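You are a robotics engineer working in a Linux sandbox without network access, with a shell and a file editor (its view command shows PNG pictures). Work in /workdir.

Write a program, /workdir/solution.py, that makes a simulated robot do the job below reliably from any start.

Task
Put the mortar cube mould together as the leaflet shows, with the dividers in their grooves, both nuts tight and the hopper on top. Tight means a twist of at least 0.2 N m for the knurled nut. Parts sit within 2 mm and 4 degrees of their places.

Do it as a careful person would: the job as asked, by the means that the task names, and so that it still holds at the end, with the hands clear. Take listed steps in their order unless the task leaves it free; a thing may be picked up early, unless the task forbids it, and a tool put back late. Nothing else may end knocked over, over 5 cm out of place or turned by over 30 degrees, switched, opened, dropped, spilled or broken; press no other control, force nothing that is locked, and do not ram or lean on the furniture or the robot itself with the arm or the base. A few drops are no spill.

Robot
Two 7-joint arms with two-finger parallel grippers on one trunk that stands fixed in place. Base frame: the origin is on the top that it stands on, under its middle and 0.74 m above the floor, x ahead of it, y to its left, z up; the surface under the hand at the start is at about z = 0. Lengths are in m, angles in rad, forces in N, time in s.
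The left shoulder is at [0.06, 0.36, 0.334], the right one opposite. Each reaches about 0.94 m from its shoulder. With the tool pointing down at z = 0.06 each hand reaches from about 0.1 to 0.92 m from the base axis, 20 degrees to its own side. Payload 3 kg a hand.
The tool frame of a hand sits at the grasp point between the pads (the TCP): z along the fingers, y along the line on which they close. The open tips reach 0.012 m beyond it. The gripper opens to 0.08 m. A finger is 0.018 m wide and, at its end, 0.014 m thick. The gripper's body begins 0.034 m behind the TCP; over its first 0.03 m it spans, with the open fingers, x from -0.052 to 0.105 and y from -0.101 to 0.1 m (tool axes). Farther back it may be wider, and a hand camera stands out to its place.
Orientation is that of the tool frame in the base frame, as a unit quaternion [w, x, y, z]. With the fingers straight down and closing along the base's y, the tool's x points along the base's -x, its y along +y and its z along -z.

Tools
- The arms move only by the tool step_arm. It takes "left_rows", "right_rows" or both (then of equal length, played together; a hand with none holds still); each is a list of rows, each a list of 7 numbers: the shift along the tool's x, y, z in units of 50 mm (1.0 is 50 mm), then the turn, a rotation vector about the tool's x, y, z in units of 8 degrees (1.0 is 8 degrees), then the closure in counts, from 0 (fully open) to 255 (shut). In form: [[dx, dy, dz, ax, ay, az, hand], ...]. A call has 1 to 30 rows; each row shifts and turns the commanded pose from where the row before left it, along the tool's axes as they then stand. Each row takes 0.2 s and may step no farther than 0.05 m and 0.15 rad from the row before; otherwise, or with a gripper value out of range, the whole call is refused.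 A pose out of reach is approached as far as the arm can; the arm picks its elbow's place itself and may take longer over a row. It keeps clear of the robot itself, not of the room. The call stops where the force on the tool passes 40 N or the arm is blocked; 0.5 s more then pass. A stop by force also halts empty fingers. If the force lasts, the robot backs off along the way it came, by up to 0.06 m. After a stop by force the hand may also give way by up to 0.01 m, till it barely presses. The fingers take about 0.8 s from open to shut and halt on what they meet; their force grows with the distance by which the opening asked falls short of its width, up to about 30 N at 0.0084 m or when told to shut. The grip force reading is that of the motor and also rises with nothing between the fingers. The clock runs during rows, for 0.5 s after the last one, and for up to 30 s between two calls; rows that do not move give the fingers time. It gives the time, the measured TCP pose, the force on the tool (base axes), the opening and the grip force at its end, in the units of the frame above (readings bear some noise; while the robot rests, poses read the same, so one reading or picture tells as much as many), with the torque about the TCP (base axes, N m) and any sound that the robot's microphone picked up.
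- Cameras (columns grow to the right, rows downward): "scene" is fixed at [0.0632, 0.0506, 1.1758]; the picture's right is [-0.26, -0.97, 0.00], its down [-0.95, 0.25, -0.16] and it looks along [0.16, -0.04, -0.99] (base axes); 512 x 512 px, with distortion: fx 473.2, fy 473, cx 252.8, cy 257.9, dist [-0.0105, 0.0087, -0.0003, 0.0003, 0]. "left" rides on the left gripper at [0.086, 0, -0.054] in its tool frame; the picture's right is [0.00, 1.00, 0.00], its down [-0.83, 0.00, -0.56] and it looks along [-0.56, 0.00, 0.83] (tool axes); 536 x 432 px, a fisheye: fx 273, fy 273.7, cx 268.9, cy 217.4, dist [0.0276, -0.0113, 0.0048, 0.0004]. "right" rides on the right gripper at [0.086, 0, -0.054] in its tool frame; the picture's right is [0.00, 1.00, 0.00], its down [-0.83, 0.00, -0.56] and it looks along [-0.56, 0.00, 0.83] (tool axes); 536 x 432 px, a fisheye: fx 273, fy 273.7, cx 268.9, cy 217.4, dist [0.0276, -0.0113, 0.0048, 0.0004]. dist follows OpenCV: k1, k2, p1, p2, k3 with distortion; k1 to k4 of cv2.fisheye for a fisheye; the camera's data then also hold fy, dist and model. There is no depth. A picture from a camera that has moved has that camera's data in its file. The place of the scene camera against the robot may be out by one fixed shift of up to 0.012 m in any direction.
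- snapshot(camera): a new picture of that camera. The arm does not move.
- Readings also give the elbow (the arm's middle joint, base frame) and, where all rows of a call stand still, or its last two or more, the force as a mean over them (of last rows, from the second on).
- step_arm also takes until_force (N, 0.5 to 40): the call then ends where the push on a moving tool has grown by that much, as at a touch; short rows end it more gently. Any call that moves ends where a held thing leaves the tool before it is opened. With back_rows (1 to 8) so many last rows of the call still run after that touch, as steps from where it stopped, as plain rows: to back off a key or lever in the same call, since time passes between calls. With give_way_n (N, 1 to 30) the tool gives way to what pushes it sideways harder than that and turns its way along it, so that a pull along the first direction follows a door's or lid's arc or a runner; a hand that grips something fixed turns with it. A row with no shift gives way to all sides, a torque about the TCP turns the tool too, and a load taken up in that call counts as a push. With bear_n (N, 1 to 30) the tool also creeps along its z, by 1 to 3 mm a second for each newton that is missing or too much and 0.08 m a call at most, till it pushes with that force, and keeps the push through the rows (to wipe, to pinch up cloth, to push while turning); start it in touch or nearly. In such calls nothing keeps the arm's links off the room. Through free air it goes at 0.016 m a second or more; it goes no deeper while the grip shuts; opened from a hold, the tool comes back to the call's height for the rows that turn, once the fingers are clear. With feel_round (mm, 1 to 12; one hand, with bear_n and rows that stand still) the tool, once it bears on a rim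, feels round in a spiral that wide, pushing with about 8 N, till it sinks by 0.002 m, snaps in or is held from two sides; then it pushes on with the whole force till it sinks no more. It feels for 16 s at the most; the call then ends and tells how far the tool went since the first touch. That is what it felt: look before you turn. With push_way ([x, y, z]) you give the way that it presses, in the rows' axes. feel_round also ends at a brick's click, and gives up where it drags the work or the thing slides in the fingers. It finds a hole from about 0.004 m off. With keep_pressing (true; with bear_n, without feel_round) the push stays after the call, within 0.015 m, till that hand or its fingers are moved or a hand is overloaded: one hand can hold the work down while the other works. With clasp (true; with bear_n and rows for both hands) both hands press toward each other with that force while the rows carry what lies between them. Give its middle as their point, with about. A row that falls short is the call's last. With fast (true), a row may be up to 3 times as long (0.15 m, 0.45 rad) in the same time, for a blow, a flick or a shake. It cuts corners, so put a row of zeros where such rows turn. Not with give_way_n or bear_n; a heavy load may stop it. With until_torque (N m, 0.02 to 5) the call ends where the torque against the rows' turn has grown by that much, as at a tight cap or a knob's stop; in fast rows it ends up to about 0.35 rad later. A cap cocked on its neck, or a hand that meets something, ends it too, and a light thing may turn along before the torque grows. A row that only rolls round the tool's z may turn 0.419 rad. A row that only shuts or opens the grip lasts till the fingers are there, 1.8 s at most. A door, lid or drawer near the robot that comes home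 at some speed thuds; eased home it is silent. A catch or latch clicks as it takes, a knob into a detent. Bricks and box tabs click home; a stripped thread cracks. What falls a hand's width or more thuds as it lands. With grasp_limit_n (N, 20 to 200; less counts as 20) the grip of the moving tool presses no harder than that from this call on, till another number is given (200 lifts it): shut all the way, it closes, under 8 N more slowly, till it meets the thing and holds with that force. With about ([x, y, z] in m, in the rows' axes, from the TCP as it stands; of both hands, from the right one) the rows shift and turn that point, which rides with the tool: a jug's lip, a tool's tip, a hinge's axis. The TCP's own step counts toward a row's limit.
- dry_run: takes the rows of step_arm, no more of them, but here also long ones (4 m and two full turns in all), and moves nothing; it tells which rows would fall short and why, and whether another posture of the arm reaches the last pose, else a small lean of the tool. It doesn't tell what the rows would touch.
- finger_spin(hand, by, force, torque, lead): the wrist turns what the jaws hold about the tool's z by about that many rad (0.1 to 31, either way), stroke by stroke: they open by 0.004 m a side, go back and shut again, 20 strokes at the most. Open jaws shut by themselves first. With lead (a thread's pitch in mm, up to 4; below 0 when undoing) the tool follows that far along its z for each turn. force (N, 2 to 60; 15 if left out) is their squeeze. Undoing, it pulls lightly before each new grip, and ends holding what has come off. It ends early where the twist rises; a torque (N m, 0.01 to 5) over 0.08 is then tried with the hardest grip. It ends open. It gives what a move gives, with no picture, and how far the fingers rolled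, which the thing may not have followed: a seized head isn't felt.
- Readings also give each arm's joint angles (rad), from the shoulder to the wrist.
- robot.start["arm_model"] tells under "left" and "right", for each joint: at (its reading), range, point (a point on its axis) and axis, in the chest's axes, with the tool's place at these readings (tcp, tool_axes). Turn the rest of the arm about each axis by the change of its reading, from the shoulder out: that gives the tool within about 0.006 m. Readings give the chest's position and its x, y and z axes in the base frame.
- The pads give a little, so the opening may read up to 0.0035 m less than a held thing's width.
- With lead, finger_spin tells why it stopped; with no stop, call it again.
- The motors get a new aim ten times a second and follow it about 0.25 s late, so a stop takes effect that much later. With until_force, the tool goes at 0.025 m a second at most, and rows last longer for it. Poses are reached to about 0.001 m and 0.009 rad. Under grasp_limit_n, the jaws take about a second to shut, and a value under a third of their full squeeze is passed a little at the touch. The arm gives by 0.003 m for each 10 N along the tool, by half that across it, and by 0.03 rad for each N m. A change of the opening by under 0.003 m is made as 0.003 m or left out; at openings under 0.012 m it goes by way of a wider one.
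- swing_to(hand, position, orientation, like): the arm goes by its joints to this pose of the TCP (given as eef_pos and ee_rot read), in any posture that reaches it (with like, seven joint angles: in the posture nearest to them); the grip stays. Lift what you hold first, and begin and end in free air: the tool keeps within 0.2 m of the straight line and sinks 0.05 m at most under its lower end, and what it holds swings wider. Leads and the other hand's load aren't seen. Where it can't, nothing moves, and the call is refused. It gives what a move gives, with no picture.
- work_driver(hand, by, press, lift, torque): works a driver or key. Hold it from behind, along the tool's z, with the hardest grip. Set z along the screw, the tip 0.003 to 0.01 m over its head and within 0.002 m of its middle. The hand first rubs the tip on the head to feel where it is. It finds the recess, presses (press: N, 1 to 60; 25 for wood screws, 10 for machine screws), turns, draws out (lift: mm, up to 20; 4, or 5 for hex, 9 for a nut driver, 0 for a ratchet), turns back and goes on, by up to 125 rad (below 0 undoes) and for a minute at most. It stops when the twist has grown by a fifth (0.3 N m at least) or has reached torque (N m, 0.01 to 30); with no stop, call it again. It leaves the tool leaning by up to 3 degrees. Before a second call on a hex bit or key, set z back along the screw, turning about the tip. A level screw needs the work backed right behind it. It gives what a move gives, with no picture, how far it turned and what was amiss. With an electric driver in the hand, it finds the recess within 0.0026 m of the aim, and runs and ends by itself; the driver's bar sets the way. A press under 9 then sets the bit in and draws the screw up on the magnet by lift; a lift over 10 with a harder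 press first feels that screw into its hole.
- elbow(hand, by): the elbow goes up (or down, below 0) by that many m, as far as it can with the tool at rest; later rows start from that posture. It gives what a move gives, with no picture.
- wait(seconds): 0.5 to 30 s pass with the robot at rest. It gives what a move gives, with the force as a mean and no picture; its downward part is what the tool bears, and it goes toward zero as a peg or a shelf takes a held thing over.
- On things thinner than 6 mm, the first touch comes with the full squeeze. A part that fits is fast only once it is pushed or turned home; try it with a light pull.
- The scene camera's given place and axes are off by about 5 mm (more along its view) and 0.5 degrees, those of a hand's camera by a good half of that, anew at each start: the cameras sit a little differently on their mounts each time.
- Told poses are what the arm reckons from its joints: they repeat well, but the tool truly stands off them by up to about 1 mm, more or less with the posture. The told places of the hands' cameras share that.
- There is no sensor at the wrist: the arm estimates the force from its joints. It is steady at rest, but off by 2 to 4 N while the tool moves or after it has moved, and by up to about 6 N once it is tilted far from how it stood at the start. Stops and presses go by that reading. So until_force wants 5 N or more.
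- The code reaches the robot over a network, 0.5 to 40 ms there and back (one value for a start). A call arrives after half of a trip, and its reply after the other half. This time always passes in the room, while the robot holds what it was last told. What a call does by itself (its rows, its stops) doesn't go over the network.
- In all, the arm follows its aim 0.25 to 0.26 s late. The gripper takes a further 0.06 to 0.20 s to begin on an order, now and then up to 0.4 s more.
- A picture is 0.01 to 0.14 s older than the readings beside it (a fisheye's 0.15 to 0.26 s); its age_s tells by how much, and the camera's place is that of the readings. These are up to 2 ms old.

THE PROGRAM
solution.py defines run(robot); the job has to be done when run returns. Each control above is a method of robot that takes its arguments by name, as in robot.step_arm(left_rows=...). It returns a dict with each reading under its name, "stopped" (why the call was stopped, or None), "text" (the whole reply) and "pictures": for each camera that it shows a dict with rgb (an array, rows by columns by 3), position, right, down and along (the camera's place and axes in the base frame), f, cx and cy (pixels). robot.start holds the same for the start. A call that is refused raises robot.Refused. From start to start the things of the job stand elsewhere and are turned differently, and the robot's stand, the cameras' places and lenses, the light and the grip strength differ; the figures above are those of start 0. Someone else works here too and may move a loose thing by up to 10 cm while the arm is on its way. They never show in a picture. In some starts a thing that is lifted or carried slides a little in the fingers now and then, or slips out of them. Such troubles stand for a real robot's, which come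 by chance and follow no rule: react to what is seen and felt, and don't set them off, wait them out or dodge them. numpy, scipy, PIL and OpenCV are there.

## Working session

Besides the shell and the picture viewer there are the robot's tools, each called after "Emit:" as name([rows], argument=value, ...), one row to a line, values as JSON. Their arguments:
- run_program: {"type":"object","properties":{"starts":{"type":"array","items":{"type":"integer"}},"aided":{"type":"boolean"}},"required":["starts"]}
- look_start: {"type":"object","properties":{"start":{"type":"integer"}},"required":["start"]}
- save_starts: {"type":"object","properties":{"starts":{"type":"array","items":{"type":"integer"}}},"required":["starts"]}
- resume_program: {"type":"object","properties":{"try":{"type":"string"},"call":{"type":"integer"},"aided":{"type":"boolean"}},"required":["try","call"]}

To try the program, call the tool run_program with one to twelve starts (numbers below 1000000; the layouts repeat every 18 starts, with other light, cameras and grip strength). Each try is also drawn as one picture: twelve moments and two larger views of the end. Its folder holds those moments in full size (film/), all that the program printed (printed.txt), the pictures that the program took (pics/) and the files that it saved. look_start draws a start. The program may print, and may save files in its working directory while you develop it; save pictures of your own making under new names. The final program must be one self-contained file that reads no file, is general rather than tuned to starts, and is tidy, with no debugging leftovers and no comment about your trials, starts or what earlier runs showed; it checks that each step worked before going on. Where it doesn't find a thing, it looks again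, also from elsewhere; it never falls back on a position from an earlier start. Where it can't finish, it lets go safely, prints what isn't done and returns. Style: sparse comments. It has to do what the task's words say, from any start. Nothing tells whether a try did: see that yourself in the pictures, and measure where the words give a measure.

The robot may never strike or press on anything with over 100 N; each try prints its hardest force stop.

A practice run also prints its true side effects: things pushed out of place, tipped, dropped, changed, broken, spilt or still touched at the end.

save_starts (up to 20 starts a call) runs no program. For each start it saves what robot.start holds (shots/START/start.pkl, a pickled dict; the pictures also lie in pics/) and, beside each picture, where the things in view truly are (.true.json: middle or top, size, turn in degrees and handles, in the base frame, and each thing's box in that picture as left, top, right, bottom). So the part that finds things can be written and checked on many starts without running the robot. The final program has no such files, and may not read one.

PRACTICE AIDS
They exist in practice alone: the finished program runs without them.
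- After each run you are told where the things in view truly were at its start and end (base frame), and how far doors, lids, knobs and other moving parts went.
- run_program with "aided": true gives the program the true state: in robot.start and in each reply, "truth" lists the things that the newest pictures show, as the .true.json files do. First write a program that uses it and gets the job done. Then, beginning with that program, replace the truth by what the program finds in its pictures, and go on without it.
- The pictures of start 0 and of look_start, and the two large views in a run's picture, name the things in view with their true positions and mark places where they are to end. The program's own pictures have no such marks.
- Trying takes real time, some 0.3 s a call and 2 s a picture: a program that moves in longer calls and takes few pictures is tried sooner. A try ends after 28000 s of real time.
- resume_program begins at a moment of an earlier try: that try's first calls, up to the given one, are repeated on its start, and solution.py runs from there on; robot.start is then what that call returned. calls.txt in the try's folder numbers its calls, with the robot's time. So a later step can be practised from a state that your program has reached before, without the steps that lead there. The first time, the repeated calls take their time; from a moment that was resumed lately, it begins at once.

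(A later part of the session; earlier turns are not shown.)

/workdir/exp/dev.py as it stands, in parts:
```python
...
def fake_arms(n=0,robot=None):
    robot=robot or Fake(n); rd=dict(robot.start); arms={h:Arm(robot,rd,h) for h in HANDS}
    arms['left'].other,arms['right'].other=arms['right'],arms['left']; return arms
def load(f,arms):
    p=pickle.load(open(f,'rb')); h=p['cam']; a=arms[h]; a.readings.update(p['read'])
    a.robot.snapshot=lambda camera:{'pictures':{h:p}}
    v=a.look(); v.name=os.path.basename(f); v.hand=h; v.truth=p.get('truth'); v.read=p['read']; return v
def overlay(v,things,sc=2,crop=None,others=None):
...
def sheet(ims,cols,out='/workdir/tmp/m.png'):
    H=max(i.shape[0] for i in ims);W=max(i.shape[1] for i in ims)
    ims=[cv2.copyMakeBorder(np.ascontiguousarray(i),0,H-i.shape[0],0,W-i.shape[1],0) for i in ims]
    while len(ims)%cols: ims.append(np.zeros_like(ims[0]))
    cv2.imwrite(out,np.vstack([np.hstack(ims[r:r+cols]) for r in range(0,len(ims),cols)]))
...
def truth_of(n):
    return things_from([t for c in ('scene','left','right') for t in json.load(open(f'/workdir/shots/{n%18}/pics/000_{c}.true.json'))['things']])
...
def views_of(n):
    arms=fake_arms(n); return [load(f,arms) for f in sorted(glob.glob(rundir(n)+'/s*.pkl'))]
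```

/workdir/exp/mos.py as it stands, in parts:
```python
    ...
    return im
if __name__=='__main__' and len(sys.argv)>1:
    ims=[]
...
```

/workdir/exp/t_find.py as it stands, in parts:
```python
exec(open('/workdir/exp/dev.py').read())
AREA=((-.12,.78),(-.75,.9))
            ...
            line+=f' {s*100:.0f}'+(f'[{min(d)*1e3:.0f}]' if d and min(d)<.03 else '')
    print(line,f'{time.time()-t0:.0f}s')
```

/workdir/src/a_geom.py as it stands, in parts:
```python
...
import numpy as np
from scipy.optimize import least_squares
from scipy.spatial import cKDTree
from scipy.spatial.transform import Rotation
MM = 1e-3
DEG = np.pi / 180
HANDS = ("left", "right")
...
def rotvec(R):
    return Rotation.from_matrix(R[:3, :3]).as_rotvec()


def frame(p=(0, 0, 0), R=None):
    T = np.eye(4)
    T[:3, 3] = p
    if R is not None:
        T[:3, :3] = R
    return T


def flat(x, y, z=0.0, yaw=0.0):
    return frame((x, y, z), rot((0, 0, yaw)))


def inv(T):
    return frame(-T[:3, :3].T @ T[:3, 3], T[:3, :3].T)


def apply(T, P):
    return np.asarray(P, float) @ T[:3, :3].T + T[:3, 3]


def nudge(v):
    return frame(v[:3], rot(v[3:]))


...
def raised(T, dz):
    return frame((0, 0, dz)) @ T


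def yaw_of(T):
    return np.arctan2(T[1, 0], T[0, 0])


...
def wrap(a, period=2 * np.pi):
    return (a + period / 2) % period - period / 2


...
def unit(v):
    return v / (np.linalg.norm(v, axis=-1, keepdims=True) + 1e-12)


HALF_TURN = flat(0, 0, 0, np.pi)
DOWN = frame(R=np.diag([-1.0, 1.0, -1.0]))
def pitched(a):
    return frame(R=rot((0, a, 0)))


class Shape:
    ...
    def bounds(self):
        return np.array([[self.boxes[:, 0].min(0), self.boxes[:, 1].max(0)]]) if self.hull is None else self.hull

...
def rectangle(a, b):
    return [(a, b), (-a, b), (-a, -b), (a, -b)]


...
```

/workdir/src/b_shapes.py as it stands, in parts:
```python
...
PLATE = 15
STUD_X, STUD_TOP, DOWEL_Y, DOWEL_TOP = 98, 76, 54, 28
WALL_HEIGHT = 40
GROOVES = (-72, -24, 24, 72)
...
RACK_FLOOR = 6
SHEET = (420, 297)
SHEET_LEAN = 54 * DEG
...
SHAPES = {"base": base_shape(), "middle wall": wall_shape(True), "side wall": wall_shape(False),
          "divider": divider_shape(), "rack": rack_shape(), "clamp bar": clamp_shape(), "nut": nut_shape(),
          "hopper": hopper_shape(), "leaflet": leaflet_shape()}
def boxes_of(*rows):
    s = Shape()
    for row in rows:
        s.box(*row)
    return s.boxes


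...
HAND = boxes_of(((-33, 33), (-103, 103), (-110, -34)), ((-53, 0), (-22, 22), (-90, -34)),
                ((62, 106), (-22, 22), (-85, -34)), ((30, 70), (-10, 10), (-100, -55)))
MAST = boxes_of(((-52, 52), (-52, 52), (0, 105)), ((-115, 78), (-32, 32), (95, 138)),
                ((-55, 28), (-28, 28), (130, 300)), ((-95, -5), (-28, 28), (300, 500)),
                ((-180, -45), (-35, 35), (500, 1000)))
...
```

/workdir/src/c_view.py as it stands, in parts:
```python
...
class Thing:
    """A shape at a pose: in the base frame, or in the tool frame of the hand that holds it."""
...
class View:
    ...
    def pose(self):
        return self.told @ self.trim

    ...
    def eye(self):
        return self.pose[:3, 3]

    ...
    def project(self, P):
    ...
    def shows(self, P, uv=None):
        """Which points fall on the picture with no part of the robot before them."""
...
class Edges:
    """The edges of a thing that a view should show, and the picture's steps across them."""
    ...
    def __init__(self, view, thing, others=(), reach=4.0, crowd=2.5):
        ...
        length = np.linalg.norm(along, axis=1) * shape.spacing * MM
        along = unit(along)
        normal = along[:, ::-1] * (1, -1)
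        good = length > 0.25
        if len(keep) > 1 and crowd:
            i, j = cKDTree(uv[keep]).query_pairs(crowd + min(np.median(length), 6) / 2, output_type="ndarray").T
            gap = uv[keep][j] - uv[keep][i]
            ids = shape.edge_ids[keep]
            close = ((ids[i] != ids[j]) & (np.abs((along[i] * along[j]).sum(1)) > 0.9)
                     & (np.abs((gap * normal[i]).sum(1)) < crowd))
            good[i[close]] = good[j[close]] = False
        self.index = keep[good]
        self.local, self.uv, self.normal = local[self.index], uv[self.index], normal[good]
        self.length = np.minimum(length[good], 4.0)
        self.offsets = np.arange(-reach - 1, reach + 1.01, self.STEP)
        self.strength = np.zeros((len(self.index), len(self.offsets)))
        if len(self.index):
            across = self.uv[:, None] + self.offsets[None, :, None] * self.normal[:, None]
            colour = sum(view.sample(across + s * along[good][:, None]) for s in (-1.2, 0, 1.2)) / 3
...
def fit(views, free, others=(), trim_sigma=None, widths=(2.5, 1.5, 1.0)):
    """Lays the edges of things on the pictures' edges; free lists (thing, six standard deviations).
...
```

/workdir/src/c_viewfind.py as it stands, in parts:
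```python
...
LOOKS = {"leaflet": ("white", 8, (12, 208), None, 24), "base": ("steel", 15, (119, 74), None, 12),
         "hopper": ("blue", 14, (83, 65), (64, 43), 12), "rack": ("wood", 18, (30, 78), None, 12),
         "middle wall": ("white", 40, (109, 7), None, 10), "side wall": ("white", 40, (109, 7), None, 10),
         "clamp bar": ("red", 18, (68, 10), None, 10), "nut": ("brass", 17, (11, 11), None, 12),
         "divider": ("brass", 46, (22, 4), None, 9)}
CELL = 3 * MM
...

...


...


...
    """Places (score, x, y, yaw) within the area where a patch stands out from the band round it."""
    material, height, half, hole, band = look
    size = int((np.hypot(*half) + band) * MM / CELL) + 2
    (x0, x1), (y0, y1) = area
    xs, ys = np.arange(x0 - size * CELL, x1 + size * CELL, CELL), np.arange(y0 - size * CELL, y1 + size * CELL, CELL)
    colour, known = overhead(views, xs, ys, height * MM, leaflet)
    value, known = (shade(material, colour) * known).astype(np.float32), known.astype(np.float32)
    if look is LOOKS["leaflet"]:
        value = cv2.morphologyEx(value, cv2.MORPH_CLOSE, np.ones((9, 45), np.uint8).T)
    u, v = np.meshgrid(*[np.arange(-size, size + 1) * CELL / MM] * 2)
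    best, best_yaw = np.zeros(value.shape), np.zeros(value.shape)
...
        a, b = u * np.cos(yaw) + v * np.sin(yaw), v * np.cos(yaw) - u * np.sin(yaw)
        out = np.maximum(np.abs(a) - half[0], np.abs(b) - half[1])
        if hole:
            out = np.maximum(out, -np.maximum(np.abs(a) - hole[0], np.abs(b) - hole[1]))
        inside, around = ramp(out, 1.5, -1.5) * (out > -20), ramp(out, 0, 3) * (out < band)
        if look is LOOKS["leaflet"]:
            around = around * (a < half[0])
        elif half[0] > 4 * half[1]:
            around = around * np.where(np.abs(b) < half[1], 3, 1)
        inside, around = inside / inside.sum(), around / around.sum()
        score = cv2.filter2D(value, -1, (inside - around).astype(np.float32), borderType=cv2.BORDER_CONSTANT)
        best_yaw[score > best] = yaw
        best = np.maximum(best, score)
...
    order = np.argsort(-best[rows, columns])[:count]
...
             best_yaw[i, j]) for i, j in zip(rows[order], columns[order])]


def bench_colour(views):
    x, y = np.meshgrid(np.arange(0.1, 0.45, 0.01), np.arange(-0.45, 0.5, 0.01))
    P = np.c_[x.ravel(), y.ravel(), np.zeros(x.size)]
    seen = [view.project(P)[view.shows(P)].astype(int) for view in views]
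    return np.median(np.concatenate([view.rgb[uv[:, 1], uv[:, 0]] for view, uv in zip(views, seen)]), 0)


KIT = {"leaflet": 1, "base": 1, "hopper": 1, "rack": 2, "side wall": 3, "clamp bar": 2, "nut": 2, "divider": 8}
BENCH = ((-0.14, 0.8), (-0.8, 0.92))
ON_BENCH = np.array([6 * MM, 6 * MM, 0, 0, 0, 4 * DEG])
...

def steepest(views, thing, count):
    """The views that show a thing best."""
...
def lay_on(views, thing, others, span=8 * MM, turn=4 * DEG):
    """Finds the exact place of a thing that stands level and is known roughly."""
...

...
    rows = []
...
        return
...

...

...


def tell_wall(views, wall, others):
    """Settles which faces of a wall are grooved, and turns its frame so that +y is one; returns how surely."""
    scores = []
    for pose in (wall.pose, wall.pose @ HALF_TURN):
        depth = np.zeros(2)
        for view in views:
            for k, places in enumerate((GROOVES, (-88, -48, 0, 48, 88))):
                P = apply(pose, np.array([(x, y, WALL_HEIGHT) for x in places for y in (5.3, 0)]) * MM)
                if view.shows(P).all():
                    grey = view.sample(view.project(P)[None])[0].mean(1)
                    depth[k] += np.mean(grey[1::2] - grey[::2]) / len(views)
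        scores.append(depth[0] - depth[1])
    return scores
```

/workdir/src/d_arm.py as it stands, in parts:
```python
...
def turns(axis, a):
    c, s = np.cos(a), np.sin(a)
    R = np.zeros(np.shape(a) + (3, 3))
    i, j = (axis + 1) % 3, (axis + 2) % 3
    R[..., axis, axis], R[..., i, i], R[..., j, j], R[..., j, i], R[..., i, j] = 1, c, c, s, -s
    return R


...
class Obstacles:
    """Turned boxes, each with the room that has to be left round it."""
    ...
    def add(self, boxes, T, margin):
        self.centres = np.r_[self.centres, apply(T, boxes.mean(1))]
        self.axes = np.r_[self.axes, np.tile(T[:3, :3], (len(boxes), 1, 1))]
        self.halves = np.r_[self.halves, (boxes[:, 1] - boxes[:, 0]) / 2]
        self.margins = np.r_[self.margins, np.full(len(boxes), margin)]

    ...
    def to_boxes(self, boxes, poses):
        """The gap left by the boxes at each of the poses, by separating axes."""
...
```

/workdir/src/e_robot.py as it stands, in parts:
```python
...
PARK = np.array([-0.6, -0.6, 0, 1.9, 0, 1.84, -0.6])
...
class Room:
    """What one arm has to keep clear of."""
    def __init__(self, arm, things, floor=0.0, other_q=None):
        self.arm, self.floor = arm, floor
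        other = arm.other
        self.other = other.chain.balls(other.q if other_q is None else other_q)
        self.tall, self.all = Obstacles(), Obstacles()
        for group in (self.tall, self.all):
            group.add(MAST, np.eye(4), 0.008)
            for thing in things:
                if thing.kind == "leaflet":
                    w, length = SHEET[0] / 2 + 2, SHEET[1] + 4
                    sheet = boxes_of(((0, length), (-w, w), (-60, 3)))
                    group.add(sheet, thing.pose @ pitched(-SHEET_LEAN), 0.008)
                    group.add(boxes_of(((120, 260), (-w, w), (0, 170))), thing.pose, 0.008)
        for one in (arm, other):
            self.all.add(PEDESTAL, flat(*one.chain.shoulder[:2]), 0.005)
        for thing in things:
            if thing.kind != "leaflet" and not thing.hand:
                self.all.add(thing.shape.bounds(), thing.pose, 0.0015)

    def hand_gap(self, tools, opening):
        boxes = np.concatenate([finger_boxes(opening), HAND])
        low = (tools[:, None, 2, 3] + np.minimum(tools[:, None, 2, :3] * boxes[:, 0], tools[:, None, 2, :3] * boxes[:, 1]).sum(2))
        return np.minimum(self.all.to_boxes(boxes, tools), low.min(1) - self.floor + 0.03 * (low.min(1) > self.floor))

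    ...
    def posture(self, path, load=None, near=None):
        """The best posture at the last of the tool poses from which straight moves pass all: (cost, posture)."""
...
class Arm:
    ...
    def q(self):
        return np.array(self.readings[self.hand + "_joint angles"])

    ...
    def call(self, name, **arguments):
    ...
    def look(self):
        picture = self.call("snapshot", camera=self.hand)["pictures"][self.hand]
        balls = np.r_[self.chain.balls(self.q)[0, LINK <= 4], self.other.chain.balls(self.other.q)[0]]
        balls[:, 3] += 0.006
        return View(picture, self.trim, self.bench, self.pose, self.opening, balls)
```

```bash
cd /workdir && python - <<'E'
s=open('src/c_viewfind.py').read()
s=s.replace("def patches(views, look, area, leaflet=None, count=12, period=np.pi):","def patches(views, look, area, leaflet=None, count=12, turns=(0, np.pi / 2)):")
s=s.replace("    for yaw in np.linspace(-period / 2, period / 2, int(period * max(half) / 7) + 1, endpoint=False):\n",
"    n = int(turns[1] * max(half) / 7)\n    for yaw in turns[0] + np.arange(-n, n + 1) * turns[1] / (n + 0.5):\n")
s=s.replace('''    best[:size], best[-size:], best[:, :size], best[:, -size:] = 0, 0, 0, 0
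    rows, columns = np.nonzero((best >= cv2.dilate(best, np.ones((9, 9)))) & (best > 0.15))
    order = np.argsort(-best[rows, columns])[:count]
    return [(best[i, j], xs[j], ys[i], best_yaw[i, j]) for i, j in zip(rows[order], columns[order])]
''','''    peak = (best >= cv2.dilate(best, np.ones((9, 9)))) & (best > 0.15)
    rows, columns = np.array(np.nonzero(peak[size:-size, size:-size])) + size
    order = np.argsort(-best[rows, columns])[:count]
    return [(best[i, j], xs[j] + CELL * summit(*best[i, j - 1:j + 2]), ys[i] + CELL * summit(*best[i - 1:i + 2, j]),
             best_yaw[i, j]) for i, j in zip(rows[order], columns[order])]
''')
s=s.replace('''def patches(''','''def summit(a, b, c):
    return 0.5 * (a - c) / np.minimum(a - 2 * b + c, -1e-6)


def square(xy, reach):
    return [(v - reach, v + reach) for v in xy]


def patches(''')
s=s.replace('''def tell_wall(''','''def rough_trim(views, things, leaflet):
    """Corrects a camera's mount so that its views agree on where the patches of colour are."""
    rows = []
    for (k, thing), view in itertools.product(enumerate(things), views):
        look = LOOKS[thing.kind]
        outline = apply(thing.pose, [(x * MM, y * MM, 0.02) for x, y in rectangle(*look[2])])
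        if unit(view.eye - outline)[:, 2].min() > 0.7 and view.shows(outline).all():
            for score, x, y, _ in patches([view], look, square(thing.xy, 0.015), leaflet, 1, (yaw_of(thing.pose), 0.08)):
                if score > 0.5:
                    rows.append((k, view.told, unit(apply(inv(view.pose), (x, y, look[1] * MM))), look[1] * MM))
    if len(rows) < 8:
        return
    index, told, sight, height = (np.array(column) for column in zip(*rows))

    def misses(v):
        cameras = told @ nudge(v * TRIM)
        way = np.einsum("nij,nj->ni", cameras[:, :3, :3], sight)
        xy = cameras[:, :2, 3] + way[:, :2] * ((height - cameras[:, 2, 3]) / way[:, 2])[:, None]
        same = index[:, None] == index
        return np.r_[(xy - same @ xy / same.sum(1)[:, None]).ravel() / (1.5 * MM), v]

    views[0].trim[:] = nudge(least_squares(misses, np.zeros(6), loss="soft_l1").x * TRIM)


def tell_wall(''')
s=s.replace("TRIM = np.array([3 * MM] * 3 + [0.35 * DEG] * 3)","TRIM = np.array([3 * MM, 3 * MM, 5 * MM] + [0.3 * DEG] * 3)")
open('src/c_viewfind.py','w').write(s)
s=open('src/a_geom.py').read()
s=s.replace("from scipy.spatial import cKDTree","from scipy.optimize import least_squares\nfrom scipy.spatial import cKDTree")
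open('src/a_geom.py','w').write(s)
E
cat > exp/t_cal.py <<'E'
exec(open('/workdir/exp/dev.py').read())
def scene_of(n):
    allv=views_of(n); vs=[v for v in allv if v.eye[2]>.3]
    for h in HANDS:
        m=[v for v in vs if v.hand==h]; m[0].bench[:]=bench_colour(m)
    things=[]; leaf=None
    for k,c in KIT.items():
        ps=patches(vs,LOOKS[k],BENCH,leaf,count=c,turns=(0,.7 if k=='leaflet' else np.pi/2))
        for s,x,y,a in ps:
            t=Thing(k,flat(x,y,RACK_FLOOR*MM*(k=='divider'),a)); things.append(t)
            if k=='leaflet': t.pose=t.pose@frame((-.012,0,0)); leaf=t
            if k=='side wall': t.shape=SHAPES['middle wall']
    for h in HANDS:
        m=[v for v in allv if v.hand==h]; rough_trim(m,[t for t in things if t.kind not in('leaflet','rack','hopper')],leaf)
        tr=m[0].trim; print('  ',h,'rough',tr[:3,3]*1e3,rotvec(tr)/DEG)
    for t in things[1:]:
        for s,x,y,a in patches(vs,LOOKS[t.kind],square(t.xy,.015),leaf,1,(yaw_of(t.pose),.1)): t.pose=flat(x,y,t.pose[2,3],a)
    print('   patches',np.abs(err(things,truth_of(n))).max(0))
    for t in things: lay_on(steepest(allv,t,3),t,things,span=(.025 if t.kind=='leaflet' else .003),turn=3*DEG)
    return allv,things
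def err(things,T):
    e=[]
    for t in things:
        c=[u for u in T if u.kind[-4:]==t.kind[-4:] and np.hypot(*(u.xy-t.xy))<.02]
        if c: e.append([*(t.xy-c[0].xy)*1e3,0 if t.kind=='nut' else wrap(yaw_of(t.pose)-yaw_of(c[0].pose),np.pi)/DEG])
    return np.array(e)
if __name__=='__main__':
  for n in map(int,sys.argv[1:]):
    print(n); t0=time.time(); allv,things=scene_of(n); T=truth_of(n); e=err(things,T)
    print('  ',len(e),'first',np.abs(e).max(0),f'{time.time()-t0:.0f}s')
    out={}
    for h in HANDS:
        vs=[v for v in allv if v.hand==h]
        mine=[Thing(t.kind,t.pose,t.shape) for t in things]
        free=[(t,ON_BENCH*(1,1,1,1,1,t.kind!='nut')) for t in mine if t.kind!='leaflet']
        C=fit(vs,free,mine,TRIM,(2,1.5,1,1))
        tr=vs[0].trim; e=err([t for t in mine if sum(len(Edges(v,t,mine))>10 for v in vs)>2],T)
        print('  ',h,'trim ',tr[:3,3]*1e3,rotvec(tr)/DEG,len(e),'mean',e.mean(0),'max',np.abs(e-e.mean(0)).max(0),f'{time.time()-t0:.0f}s')
        out[h]=tr.copy()
    for t in things: lay_on(steepest(allv,t,3),t,things,span=.002,turn=2*DEG)
    e=err(things,T); print('   final mean',e.mean(0),'max',np.abs(e).max(0),'walls',[np.round(tell_wall(steepest(allv,t,3),t,things),0) for t in things if 'wall' in t.kind])
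    pickle.dump((out,[(t.kind,t.pose) for t in things]),open(f'/workdir/tmp/scene{n}.pkl','wb'))
E
export OMP_NUM_THREADS=1; (python exp/t_cal.py 0 1 2 > tmp/o1 2>&1 & python exp/t_cal.py 4 7 12 > tmp/o2 2>&1; wait; cat tmp/o1 tmp/o2)
```

```text
0
   left rough [ 0.59  1.06 -2.77] [ 0.07  0.04 -0.07]
   right rough [-0.85  0.74 -5.31] [-0.11 -0.18  0.06]
   patches [2.   2.55 7.  ]
   16 first [0.99 2.16 1.43] 7s
   left trim  [ 0.75 -0.16 -2.11] [-0.09  0.07 -0.12] 16 mean [ 0.38 -0.91  0.14] max [1.22 0.79 0.67] 9s
   right trim  [-0.79  0.1  -4.87] [-0.15 -0.18  0.16] 15 mean [ 0.16 -0.57  0.18] max [0.56 1.41 1.16] 11s
   final mean [ 0.17 -0.76  0.  ] max [0.94 1.41 0.57] walls [array([ -0., 122.]), array([42.,  1.]), array([85., 86.])]
1
   left rough [  1.49   2.96 -13.03] [ 0.1  -0.13  0.21]
   right rough [-0.22  0.43 -1.47] [-0.08  0.02 -0.09]
   patches [3.47 1.99 3.  ]
   16 first [2.98 4.5  3.36] 6s
   left trim  [  1.5    0.82 -11.46] [-0.11 -0.28  0.03] 15 mean [ 0.96 -0.98 -0.24] max [2.24 4.28 0.99] 8s
   right trim  [-1.88  0.55 -1.66] [-0.1   0.15 -0.04] 16 mean [0.56 0.25 0.06] max [1.15 1.43 0.79] 10s
   final mean [ 1.16 -0.27  0.01] max [3.49 2.87 1.12] walls [array([50., 62.]), array([43., -1.]), array([-6., 60.])]
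2
   left rough [-1.27 -0.09 -2.66] [ 0.08 -0.07  0.25]
   right rough [ 2.12  2.35 -6.89] [-0.45  0.15 -0.24]
   patches [3.18 3.65 5.  ]
   16 first [2.15 1.61 1.31] 7s
   left trim  [-0.41 -2.32 -1.59] [-0.01 -0.14  0.26] 15 mean [ 0.16 -0.1  -0.05] max [1.63 0.78 0.59] 8s
   right trim  [ 0.8   3.64 -5.25] [-0.26  0.33 -0.1 ] 13 mean [-0.2   0.09 -0.02] max [1.04 0.8  0.48] 10s
   final mean [ 0.2  -0.05 -0.03] max [1.17 0.93 0.67] walls [array([68., -1.]), array([97.,  2.]), array([75., 72.])]
4
   left rough [-1.79  0.87  0.65] [-0.02  0.05  0.25]
   right rough [-2.37  1.54  0.2 ] [-0.06 -0.08 -0.06]
   patches [ 3.34  3.73 10.  ]
   16 first [3.49 4.24 2.13] 7s
   left trim  [-1.24  0.    0.95] [-0.1 -0.1  0.1] 11 mean [ 0.34  0.05 -0.41] max [1.68 1.31 1.09] 9s
   right trim  [-2.56 -0.42  3.7 ] [-0.23 -0.06  0.05] 8 mean [-0.41 -0.32  0.13] max [0.79 1.78 0.52] 10s
   final mean [ 0.59  0.79 -0.31] max [2.16 3.   1.5 ] walls [array([-1., 16.]), array([62., 51.]), array([ 1., 42.])]
7
   left rough [ 4.7   2.26 -2.24] [-0.1   0.03  0.33]
   right rough [-1.92  2.07  8.34] [ 0.01  0.61 -0.02]
   patches [ 4.74  3.37 10.  ]
   16 first [3.1  2.73 6.95] 6s
   left trim  [ 3.93  2.92 -0.3 ] [0.13 0.08 0.33] 14 mean [-0.11 -0.49 -0.81] max [2.59 3.46 5.83] 8s
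   right trim  [0.48 2.92 7.55] [0.22 0.11 0.02] 16 mean [ 0.51 -0.43 -0.65] max [2.14 2.91 8.24] 10s
   final mean [ 0.21 -0.35 -0.66] max [2.43 2.49 8.73] walls [array([67.,  2.]), array([82., 73.]), array([53.,  2.])]
12
   left rough [ 3.53  2.65 -3.89] [-0.03 -0.34  0.29]
   right rough [ 0.82  2.23 -5.27] [-0.06 -0.08  0.02]
   patches [6.92 5.8  7.  ]
   16 first [6.69 5.62 2.81] 6s
   left trim  [ 2.1   3.31 -1.59] [ 0.31 -0.05  0.13] 15 mean [ 1.58 -1.28  0.37] max [4.37 1.72 1.23] 8s
   right trim  [ 1.26  1.22 -4.02] [-0.1  -0.16  0.06] 11 mean [ 0.88 -1.61 -0.34] max [4.39 3.87 0.93] 10s
   final mean [ 2.08 -1.71  0.18] max [6.03 5.64 1.42] walls [array([ 1., 32.]), array([60., 92.]), array([ 2., 60.])]
```

```bash
cd /workdir && cat > tmp/v.py <<'E'
exec(open('/workdir/exp/dev.py').read())
n=int(sys.argv[1]); tr,ts=pickle.load(open(f'tmp/scene{n}.pkl','rb')); things=[Thing(k,p,SHAPES['middle wall'] if 'wall' in k else None) for k,p in ts]
vs=views_of(n)
for v in vs: v.trim[:]=tr[v.hand]
T=truth_of(n); ims=[]
for t in things:
    c=[u for u in T if u.kind[-4:]==t.kind[-4:] and np.hypot(*(u.xy-t.xy))<.02]
    if not c: continue
    d=(t.xy-c[0].xy)*1e3; a=0 if t.kind=='nut' else wrap(yaw_of(t.pose)-yaw_of(c[0].pose),np.pi)/DEG
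    print(t.kind,t.xy,d,round(a,1),[v.name[1:4] for v in steepest(vs,t,3)])
    if (np.abs(d).max()>2.2 or abs(a)>2.5) and len(ims)<6:
        v=steepest(vs,t,1)[0]; u=v.project(t.pose[:3,3]+(0,0,.02)); u=np.clip(u,(70,50),(466,382))
        ims.append(overlay(v,things,3.5,(u[0]-70,u[1]-50,u[0]+70,u[1]+50)))
sheet(ims,3)
E
python tmp/v.py 12
```

```text
base [0.39 0.22] [ 0.33 -1.58] -0.4 ['002', '001', '003']
hopper [ 0.51 -0.12] [ 0.53 -1.13] 0.1 ['009', '002', '012']
side wall [0.17 0.56] [1.22 0.29] 0.2 ['000', '003', '002']
side wall [0.25 0.22] [ 0.19 -1.24] -0.3 ['003', '013', '006']
side wall [ 0.22 -0.16] [-1.04 -1.27] -0.3 ['010', '011', '006']
clamp bar [0.53 0.51] [ 4.61 -5.64] -1.0 ['001', '000', '002']
clamp bar [0.13 0.22] [-0.31 -1.15] -0.7 ['003', '010', '004']
nut [0.45 0.41] [ 5.03 -5.23] 0 ['001', '002', '009']
divider [ 0.32 -0.02] [-0.15 -1.48] 0.6 ['006', '013', '012']
divider [ 0.32 -0.05] [-0.34 -1.57] 0.4 ['012', '006', '004']
divider [0.31 0.02] [ 0.14 -0.24] 0.0 ['005', '006', '013']
divider [ 0.32 -0.09] [-0.43 -1.48] 0.5 ['012', '004', '006']
divider [0.36 0.39] [ 5.91 -1.16] 0.7 ['001', '000', '002']
divider [0.37 0.43] [ 6.03 -2.1 ] 1.4 ['001', '000', '003']
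divider [0.37 0.47] [ 5.63 -0.9 ] 0.9 ['001', '000', '002']
divider [0.38 0.51] [ 5.88 -1.47] 0.6 ['001', '000', '002']
```

View /workdir/tmp/m.png

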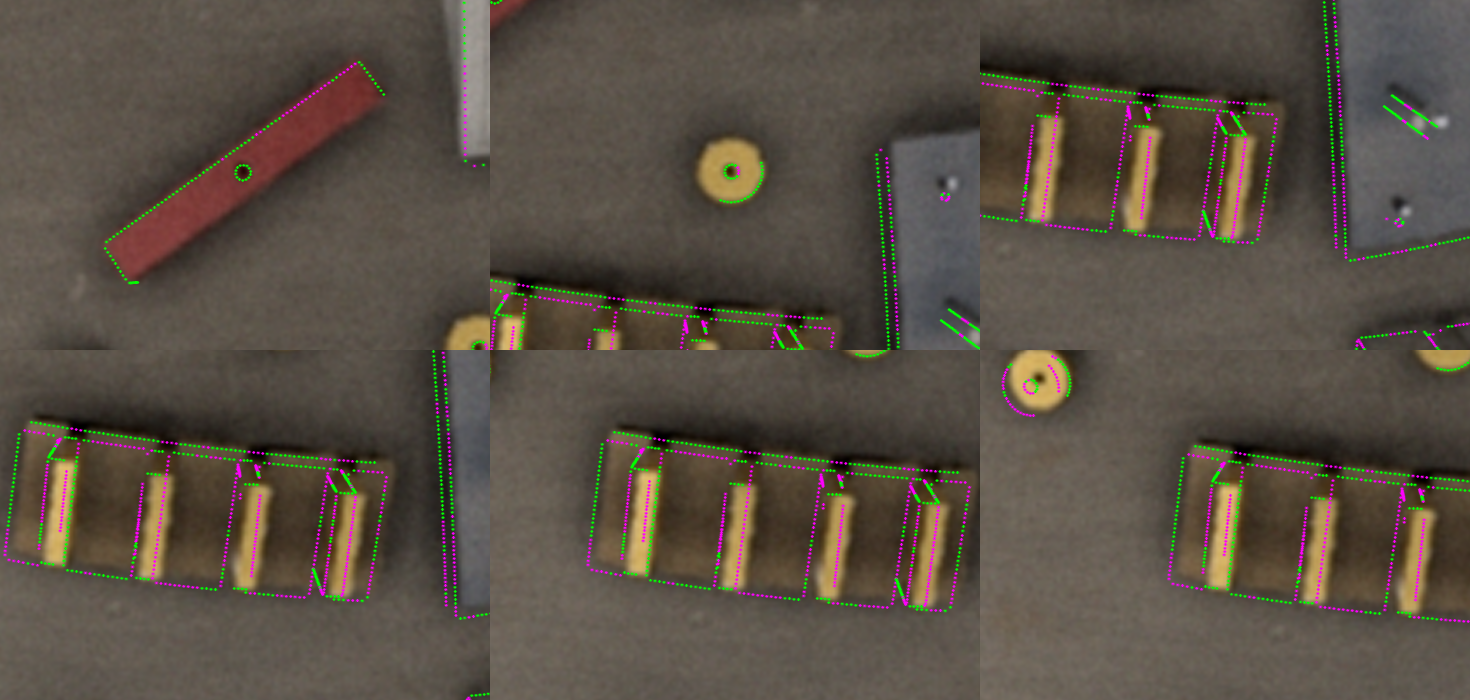

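```bash
cd /workdir
python - <<'E'
s=open('src/c_view.py').read()
s=s.replace('''            close = ((ids[i] != ids[j]) & (np.abs((along[i] * along[j]).sum(1)) > 0.9)
                     & (np.abs((gap * normal[i]).sum(1)) < crowd))
''','''            across = np.abs((gap * normal[i]).sum(1))
            close = (ids[i] != ids[j]) & (np.abs((along[i] * along[j]).sum(1)) > 0.9) & (across < crowd) & (across > 0.7)
''')
open('src/c_view.py','w').write(s)
s=open('src/e_robot.py').read()
a=s.index('        self.tall, self.all = Obstacles(), Obstacles()'); b=s.index('        for one in (arm, other):')
s=s[:a]+'''        self.tall, self.all = Obstacles(), Obstacles()
        leaflet = next((t for t in things if t.kind == "leaflet"), None)
        used = np.array([t.xy for t in things if not t.hand] + [arm.pose[:2, 3]])
        borders = [(side * np.pi / 2, max(0.76, (side * used[:, 1]).max() + 0.2)) for side in (1, -1)]
        if leaflet:
            borders.append((yaw_of(leaflet.pose), leaflet.xy @ leaflet.pose[:2, 0] + 0.2))
        else:
            borders += [(a, max(0.68, (used @ (np.cos(a), np.sin(a))).max() + 0.15)) for a in (0.27, -0.27)]
        for group in (self.tall, self.all):
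            group.add(MAST, np.eye(4), 0.008)
            for yaw, distance in borders:
                group.add(ROOM_WALL, flat(0, 0, 0, yaw) @ frame((distance, 0, 0)), 0.0)
            if leaflet:
                group.add(LEAFLET_SHEET, leaflet.pose @ pitched(-SHEET_LEAN), 0.007)
                group.add(LEAFLET_STAND, leaflet.pose, 0.007)
'''+s[b:]
s=s.replace('''        picture = self.call("snapshot"''','''        self.call("wait", seconds=0.5)
        picture = self.call("snapshot"''')
open('src/e_robot.py','w').write(s)
s=open('src/b_shapes.py').read()
s+='''LEAFLET_SHEET = boxes_of(((0, SHEET[1] + 4), (-SHEET[0] / 2 - 2, SHEET[0] / 2 + 2), (-60, 3)))
LEAFLET_STAND = boxes_of(((120, 260), (-SHEET[0] / 2, SHEET[0] / 2), (0, 170)))
ROOM_WALL = boxes_of(((0, 500), (-2000, 2000), (-500, 2000)))
'''
open('src/b_shapes.py','w').write(s)
s=open('exp/dev.py').read()
s=s.replace("    a.robot.snapshot=lambda","    a.robot.wait=lambda seconds:{}\n    a.robot.snapshot=lambda")
open('exp/dev.py','w').write(s)
E
cat > src/f_plan.py <<'E'


# ---------------------------------------------------------------- where and how to take hold

class Part:
    """How a kind of part is gripped and put in, in mm."""

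    def __init__(self, width, tips, jaws, mouth, places, pitches, symmetric=True):
        self.width, self.jaws, self.mouth = width * MM, np.array(jaws) * MM, mouth * MM
        self.twins = (np.eye(4), HALF_TURN) if symmetric else (np.eye(4),)
        self.grasps = []
        for (cost, x, y, yaw), pitch in itertools.product(places, pitches):
            a = pitch * DEG
            z = tips + 12 * np.cos(a) + 9 * abs(np.sin(a))
            self.grasps.append((cost + (pitch / 22) ** 2, flat(x * MM, y * MM, z * MM, yaw * DEG) @ DOWN @ pitched(a)))
        self.grasps.sort(key=lambda grasp: grasp[0])


BOTH_WAYS = [(0, 0, 0, 0), (0, 0, 0, 180)]
ALONG_WALL = BOTH_WAYS + [(1.5, x, 0, yaw) for x in (-45, 45) for yaw in (0, 180)]
# Width in the jaws, height of the finger tips, openings to try, height over its seat at which the part first touches.
PARTS = {
    "middle wall": Part(14, 22, (36, 24), STUD_TOP - PLATE, ALONG_WALL, (0, 10, 20, 32)),
    "side wall": Part(14, 20, (36, 24), DOWEL_TOP - PLATE, ALONG_WALL, (0, 10, 20, 32), symmetric=False),
    "divider": Part(7.7, 24, (20,), WALL_HEIGHT, BOTH_WAYS, (0, 10, -10, 20, -20, 32, 42)),
    "clamp bar": Part(20, 9.8, (42, 30), STUD_TOP - PLATE - WALL_HEIGHT, BOTH_WAYS, (0, 10, 20, 32)),
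    "nut": Part(26.4, 2.5, (46, 36), 11, [(0, 0, 0, yaw) for yaw in range(0, 360, 45)], (0,), symmetric=False),
    "hopper": Part(3, 14, (24,), 7, [(0, 0, y, yaw) for y in (48.5, -48.5) for yaw in (0, 180)], (0, 10, 20, -10))}
HOVER = 0.085


def seat(x, y, z, yaw=0):
    return flat(x * MM, y * MM, z * MM, yaw * DEG)


TOP = PLATE + WALL_HEIGHT
STEPS = [("middle wall", [seat(0, 0, PLATE)]),
         ("side wall", [seat(0, DOWEL_Y, PLATE, 180), seat(0, -DOWEL_Y, PLATE)]),
         ("divider", [seat(x, DOWEL_Y / 2, PLATE, 90) for x in GROOVES]),
         ("divider", [seat(x, -DOWEL_Y / 2, PLATE, 90) for x in GROOVES]),
         ("clamp bar", [seat(x, 0, TOP - 8, 90) for x in (STUD_X, -STUD_X)]),
         ("nut", [seat(x, 0, TOP + 10) for x in (STUD_X, -STUD_X)]),
         ("hopper", [seat(0, 0, TOP - 7)])]


class Reach:
    """A way for an arm to come straight down on a pose: its cost, the opening and the posture above."""

    def __init__(self, room, kind, pose, grasp, rise, spin=(0,)):
        self.cost, self.opening, self.q = np.inf, None, None
        tool = pose @ grasp
        if not 0.1 < np.linalg.norm(tool[:2, 3] - room.arm.chain.shoulder[:2]) < 0.93:
            return
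        tools = np.array([raised(tool, h) @ flat(0, 0, 0, a) for h in np.linspace(0, rise, 5) for a in spin])
        own = Obstacles()
        own.add(SHAPES[kind].bounds(), pose, 0.001)
        for k, opening in enumerate(PARTS[kind].jaws):
            gap = min(room.hand_gap(tools, opening).min(), own.to_boxes(HAND, tools).min() + 0.004)
            cost = 0.3 * k + 150 * max(0.006 - gap, 0)
            if gap > 0 and cost < self.cost:
                self.cost, self.opening = cost, opening
        if self.opening:
            path = [tool] + [tool @ flat(0, 0, 0, a) for a in spin if a] + [tool, raised(tool, rise)]
            strain, self.q = room.posture(path, (kind, inv(grasp)), room.arm.q)
            self.cost += strain
        self.tool, self.rise = tool, rise
E
cat > exp/t_plan.py <<'E'
exec(open('/workdir/exp/dev.py').read())
def scene(n):
    tr,ts=pickle.load(open(f'/workdir/tmp/scene{n}.pkl','rb')); T=truth_of(n); out=[]
    for k,p in ts:
        t=Thing(k,p)
        if 'wall' in k:
            u=min(T,key=lambda u:np.hypot(*(u.xy-t.xy))); t=Thing(u.kind,p)
        out.append(t)
    return out
if __name__=='__main__':
  for n in map(int,sys.argv[1:]):
    arms=fake_arms(n); things=scene(n); base=[t for t in things if t.kind=='base'][0]; t0=time.time(); line=f'{n}:'
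    for a in arms.values():
        a.readings[a.hand+'_joint angles']=list(PARK); a.readings[a.hand+'_eef_pos']=list(a.chain.tools(PARK)[0][:3,3])
    for kind,seats in STEPS:
        P=PARTS[kind]; line+=f' | {kind[:3]}'
        for s in seats:
            best=(np.inf,)
            for t in [t for t in things if t.kind==kind and t.seat is None]:
                rooms={h:Room(a,[u for u in things if u is not t]) for h,a in arms.items()}
                for gc,g in P.grasps:
                    for h in HANDS:
                        if gc>=best[0]-.2: continue
                        r=Reach(rooms[h],kind,t.pose,g,HOVER)
                        if gc+r.cost>=best[0]: continue
                        for tw in (P.twins if kind!='nut' else [flat(0,0,0,a) for a in np.arange(4)*np.pi/2]):
                            r2=Reach(rooms[h],kind,base.pose@s@tw,g,P.mouth+.04)
                            if gc+r.cost+r2.cost<best[0]: best=(gc+r.cost+r2.cost,t,h,g,tw,r,r2)
            if len(best)==1:
                t=[t for t in things if t.kind==kind and t.seat is None][0]; line+=f' NONE{t.xy}'; t.pose=base.pose@s; t.seat=s; continue
            c,t,h,g,tw,r,r2=best; pit=round(np.arcsin(-g[2,0]*-1)/DEG)
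            line+=f' {h[0].upper()}{c:.1f}'+(f'p{pit}' if pit else '')+('o' if abs(g[0,3])>.01 else '')+('f' if abs(r.q[4])>1.5 or abs(r2.q[4])>1.5 else '')
            t.pose=base.pose@s@tw; t.seat=s
    print(line,f'{time.time()-t0:.0f}s',flush=True)
E
export OMP_NUM_THREADS=1; (python exp/t_cal.py 3 5 8 9 10 11 > tmp/o1 2>&1 & python exp/t_cal.py 13 14 15 16 17 6 > tmp/o2 2>&1; wait; grep -h -E "final|Error" tmp/o1 tmp/o2 | cut -c1-60);  (timeout 400 python exp/t_plan.py 0 1 2 3 4 5 7 8 > tmp/o1 2>&1 & timeout 400 python exp/t_plan.py 9 10 11 12 13 14 15 16 17 > tmp/o2 2>&1; wait; cat tmp/o1 tmp/o2)
```

```text
   final mean [0.64 0.65 0.29] max [2.95 2.29 1.44] walls [a
   final mean [ 0.13 -1.16 -0.27] max [1.76 2.79 1.53] walls
   final mean [-0.49 -0.4  -0.27] max [1.21 1.05 1.73] walls
   final mean [ 0.3  -0.54  1.25] max [2.65 1.7  6.03] walls
   final mean [-0.03  0.25 -0.12] max [1.2  0.95 1.02] walls
   final mean [-0.83 -0.18 -0.5 ] max [14.29  1.45  3.94] wa
   final mean [ 0.47  0.01 -0.09] max [1.39 1.29 1.05] walls
   final mean [ 0.5   0.37 -0.05] max [2.03 1.42 0.84] walls
   final mean [ 1.01  0.58 -0.17] max [2.19 2.34 1.49] walls
   final mean [ 0.56 -0.34 -0.04] max [1.22 0.68 0.78] walls
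   final mean [ 0.65 -0.45  0.23] max [1.85 2.27 1.02] walls
ValueError: zero-size array to reduction operation maximum w
0: | mid R3.0p20 | sid R1.3 NONE[ 0.13 -0.23] | div L1.5 L1.0p-10 L1.5 L1.5 | div R1.5 R0.7 L1.6 L0.9p-10 | cla NONE[ 0.47 -0.07] NONE[0.25 0.36] | nut NONE[0.57 0.34] NONE[0.57 0.43] | hop R1.2 24s
1: | mid NONE[ 0.14 -0.02] | sid L1.6p10 L3.2p10f | div L1.5 L1.5 R1.6p-10 R1.6 | div L1.7 L0.9p10 NONE[0.31 0.22] R0.7 | cla NONE[0.42 0.41] NONE[0.18 0.23] | nut NONE[ 0.47 -0.04] NONE[0.38 0.23] | hop R1.2 15s
2: | mid NONE[0.03 0.16] | sid L1.7p10 R2.0p10 | div L1.4 L1.5 L1.5 L0.7 | div R1.6 R1.9p-10 R2.5p-20 R2.1p20 | cla NONE[0.53 0.37] NONE[0.42 0.33] | nut NONE[0.37 0.25] NONE[0.44 0.4 ] | hop R1.2 19s
3: | mid R1.2 | sid L3.8p10f NONE[ 0.17 -0.06] | div R1.5 R1.5 L1.5 L0.8p10 | div R1.5 R0.9 NONE[ 0.31 -0.19] L0.7 | cla NONE[0.18 0.28] NONE[0.48 0.28] | nut NONE[0.49 0.46] NONE[0.61 0.28] | hop R1.2 16s
4: | mid NONE[0.06 0.14] | sid L2.0p10 L4.0p10f | div L4.7f R2.3 R1.6 R0.7 | div NONE[0.2  0.46] L4.8p-20f L4.8p-20 L3.9p10f | cla NONE[0.32 0.51] NONE[0.27 0.64] | nut NONE[0.18 0.71] NONE[0.43 0.6 ] | hop R1.4 31s
5: | mid L1.2 | sid R1.6 L1.8p10 | div L1.5 L1.5 L1.5 L0.7 | div R1.8p-10 R1.7 R2.1p-10 R2.4p-20 | cla NONE[0.54 0.38] NONE[0.41 0.26] | nut NONE[0.35 0.39] NONE[0.46 0.2 ] | hop L1.2 18s
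7: | mid L2.7o | sid L2.3p20 R3.2f | div L1.2p-10 R1.5 R1.6p-10 R1.7p-10 | div R0.7 R1.9p-10 NONE[ 0.4  -0.35] L0.7 | cla NONE[0.44 0.19] NONE[0.35 0.28] | nut NONE[0.14 0.24] NONE[0.24 0.35] | hop R1.2 10s
8: | mid NONE[0.18 0.01] | sid R5.1p10of NONE[0.01 0.17] | div L1.5 L1.5 L1.5 L0.7 | div R1.9p-10 R2.5p-20 R3.3p-20 L3.7p32 | cla NONE[0.35 0.25] NONE[0.41 0.52] | nut NONE[0.41 0.37] NONE[0.44 0.33] | hop R1.2 17s
9: | mid L2.7o | sid R1.3 L1.8 | div L1.5 R1.5 R1.6 R0.7 | div L1.9p10 R3.6f R3.6p-10f L0.9p10 | cla NONE[0.47 0.06] NONE[0.58 0.25] | nut NONE[0.24 0.08] NONE[0.32 0.31] | hop L1.2 16s
10: | mid L2.8o | sid L1.3 R1.4 | div R1.5 L1.5 L0.7 L1.5 | div L0.7 R1.5 R0.7 R0.7 | cla NONE[-0.    0.22] NONE[0.35 0.39] | nut NONE[0.46 0.27] NONE[0.14 0.19] | hop R1.2 25s
11: | mid L1.6 | sid R1.3 R1.5p10 | div R1.5 R0.7 R1.6p-10 R0.7 | div L1.6p10 L1.9p-10 L1.9p10 R1.8p20 | cla NONE[0.43 0.21] NONE[0.45 0.32] | nut NONE[0.38 0.15] NONE[0.17 0.24] | hop L1.2 15s
12: | mid R1.2 | sid L1.3 L3.2f | div R1.4 R1.5 L1.5 L0.7 | div L2.1 L1.9 L2.1p10 L2.5p-10 | cla NONE[0.53 0.51] NONE[0.13 0.22] | nut NONE[0.45 0.41] NONE[0.43 0.59] | hop R1.2 18s
13: | mid L1.2p10 | sid R2.6f R2.8o | div L1.4 R1.5 L1.5 R2.0 | div L1.7p10 L0.7 R1.6p10 R1.2p10 | cla NONE[0.61 0.15] NONE[0.57 0.2 ] | nut NONE[0.28 0.1 ] NONE[0.35 0.25] | hop R1.2 20s
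14: | mid R1.2 | sid L1.3 R3.4o | div R1.5 R0.7 L1.5 R1.5 | div R0.7 L1.5 L1.6 L0.8 | cla NONE[0.5  0.23] NONE[0.25 0.42] | nut NONE[0.54 0.3 ] NONE[0.64 0.28] | hop L1.2 25s
15: | mid R1.2p10 | sid R1.6 NONE[0.14 0.5 ] | div R1.5 R1.5 R1.6 R0.7 | div L1.8p10 L1.9p10 L2.0p10 L1.4p10 | cla NONE[0.43 0.46] NONE[0.47 0.55] | nut NONE[0.17 0.25] NONE[0.49 0.65] | hop L1.2 21s
16: | mid R1.3 | sid L1.3 L1.4 | div L1.5 L1.5 L1.5 L0.7 | div R1.5 R1.5 L1.5 L0.8 | cla NONE[0.6  0.34] NONE[0.25 0.24] | nut NONE[0.56 0.53] NONE[0.28 0.33] | hop L1.2 23s
17: | mid L1.6 | sid R1.4 R2.0p10 | div R1.4 L1.5 R1.5 L1.5 | div R0.7 R1.6 R2.1p-10 R0.8 | cla NONE[0.54 0.13] NONE[ 0.23 -0.27] | nut NONE[ 0.22 -0.2 ] NONE[ 0.54 -0.14] | hop R1.2 20s
```

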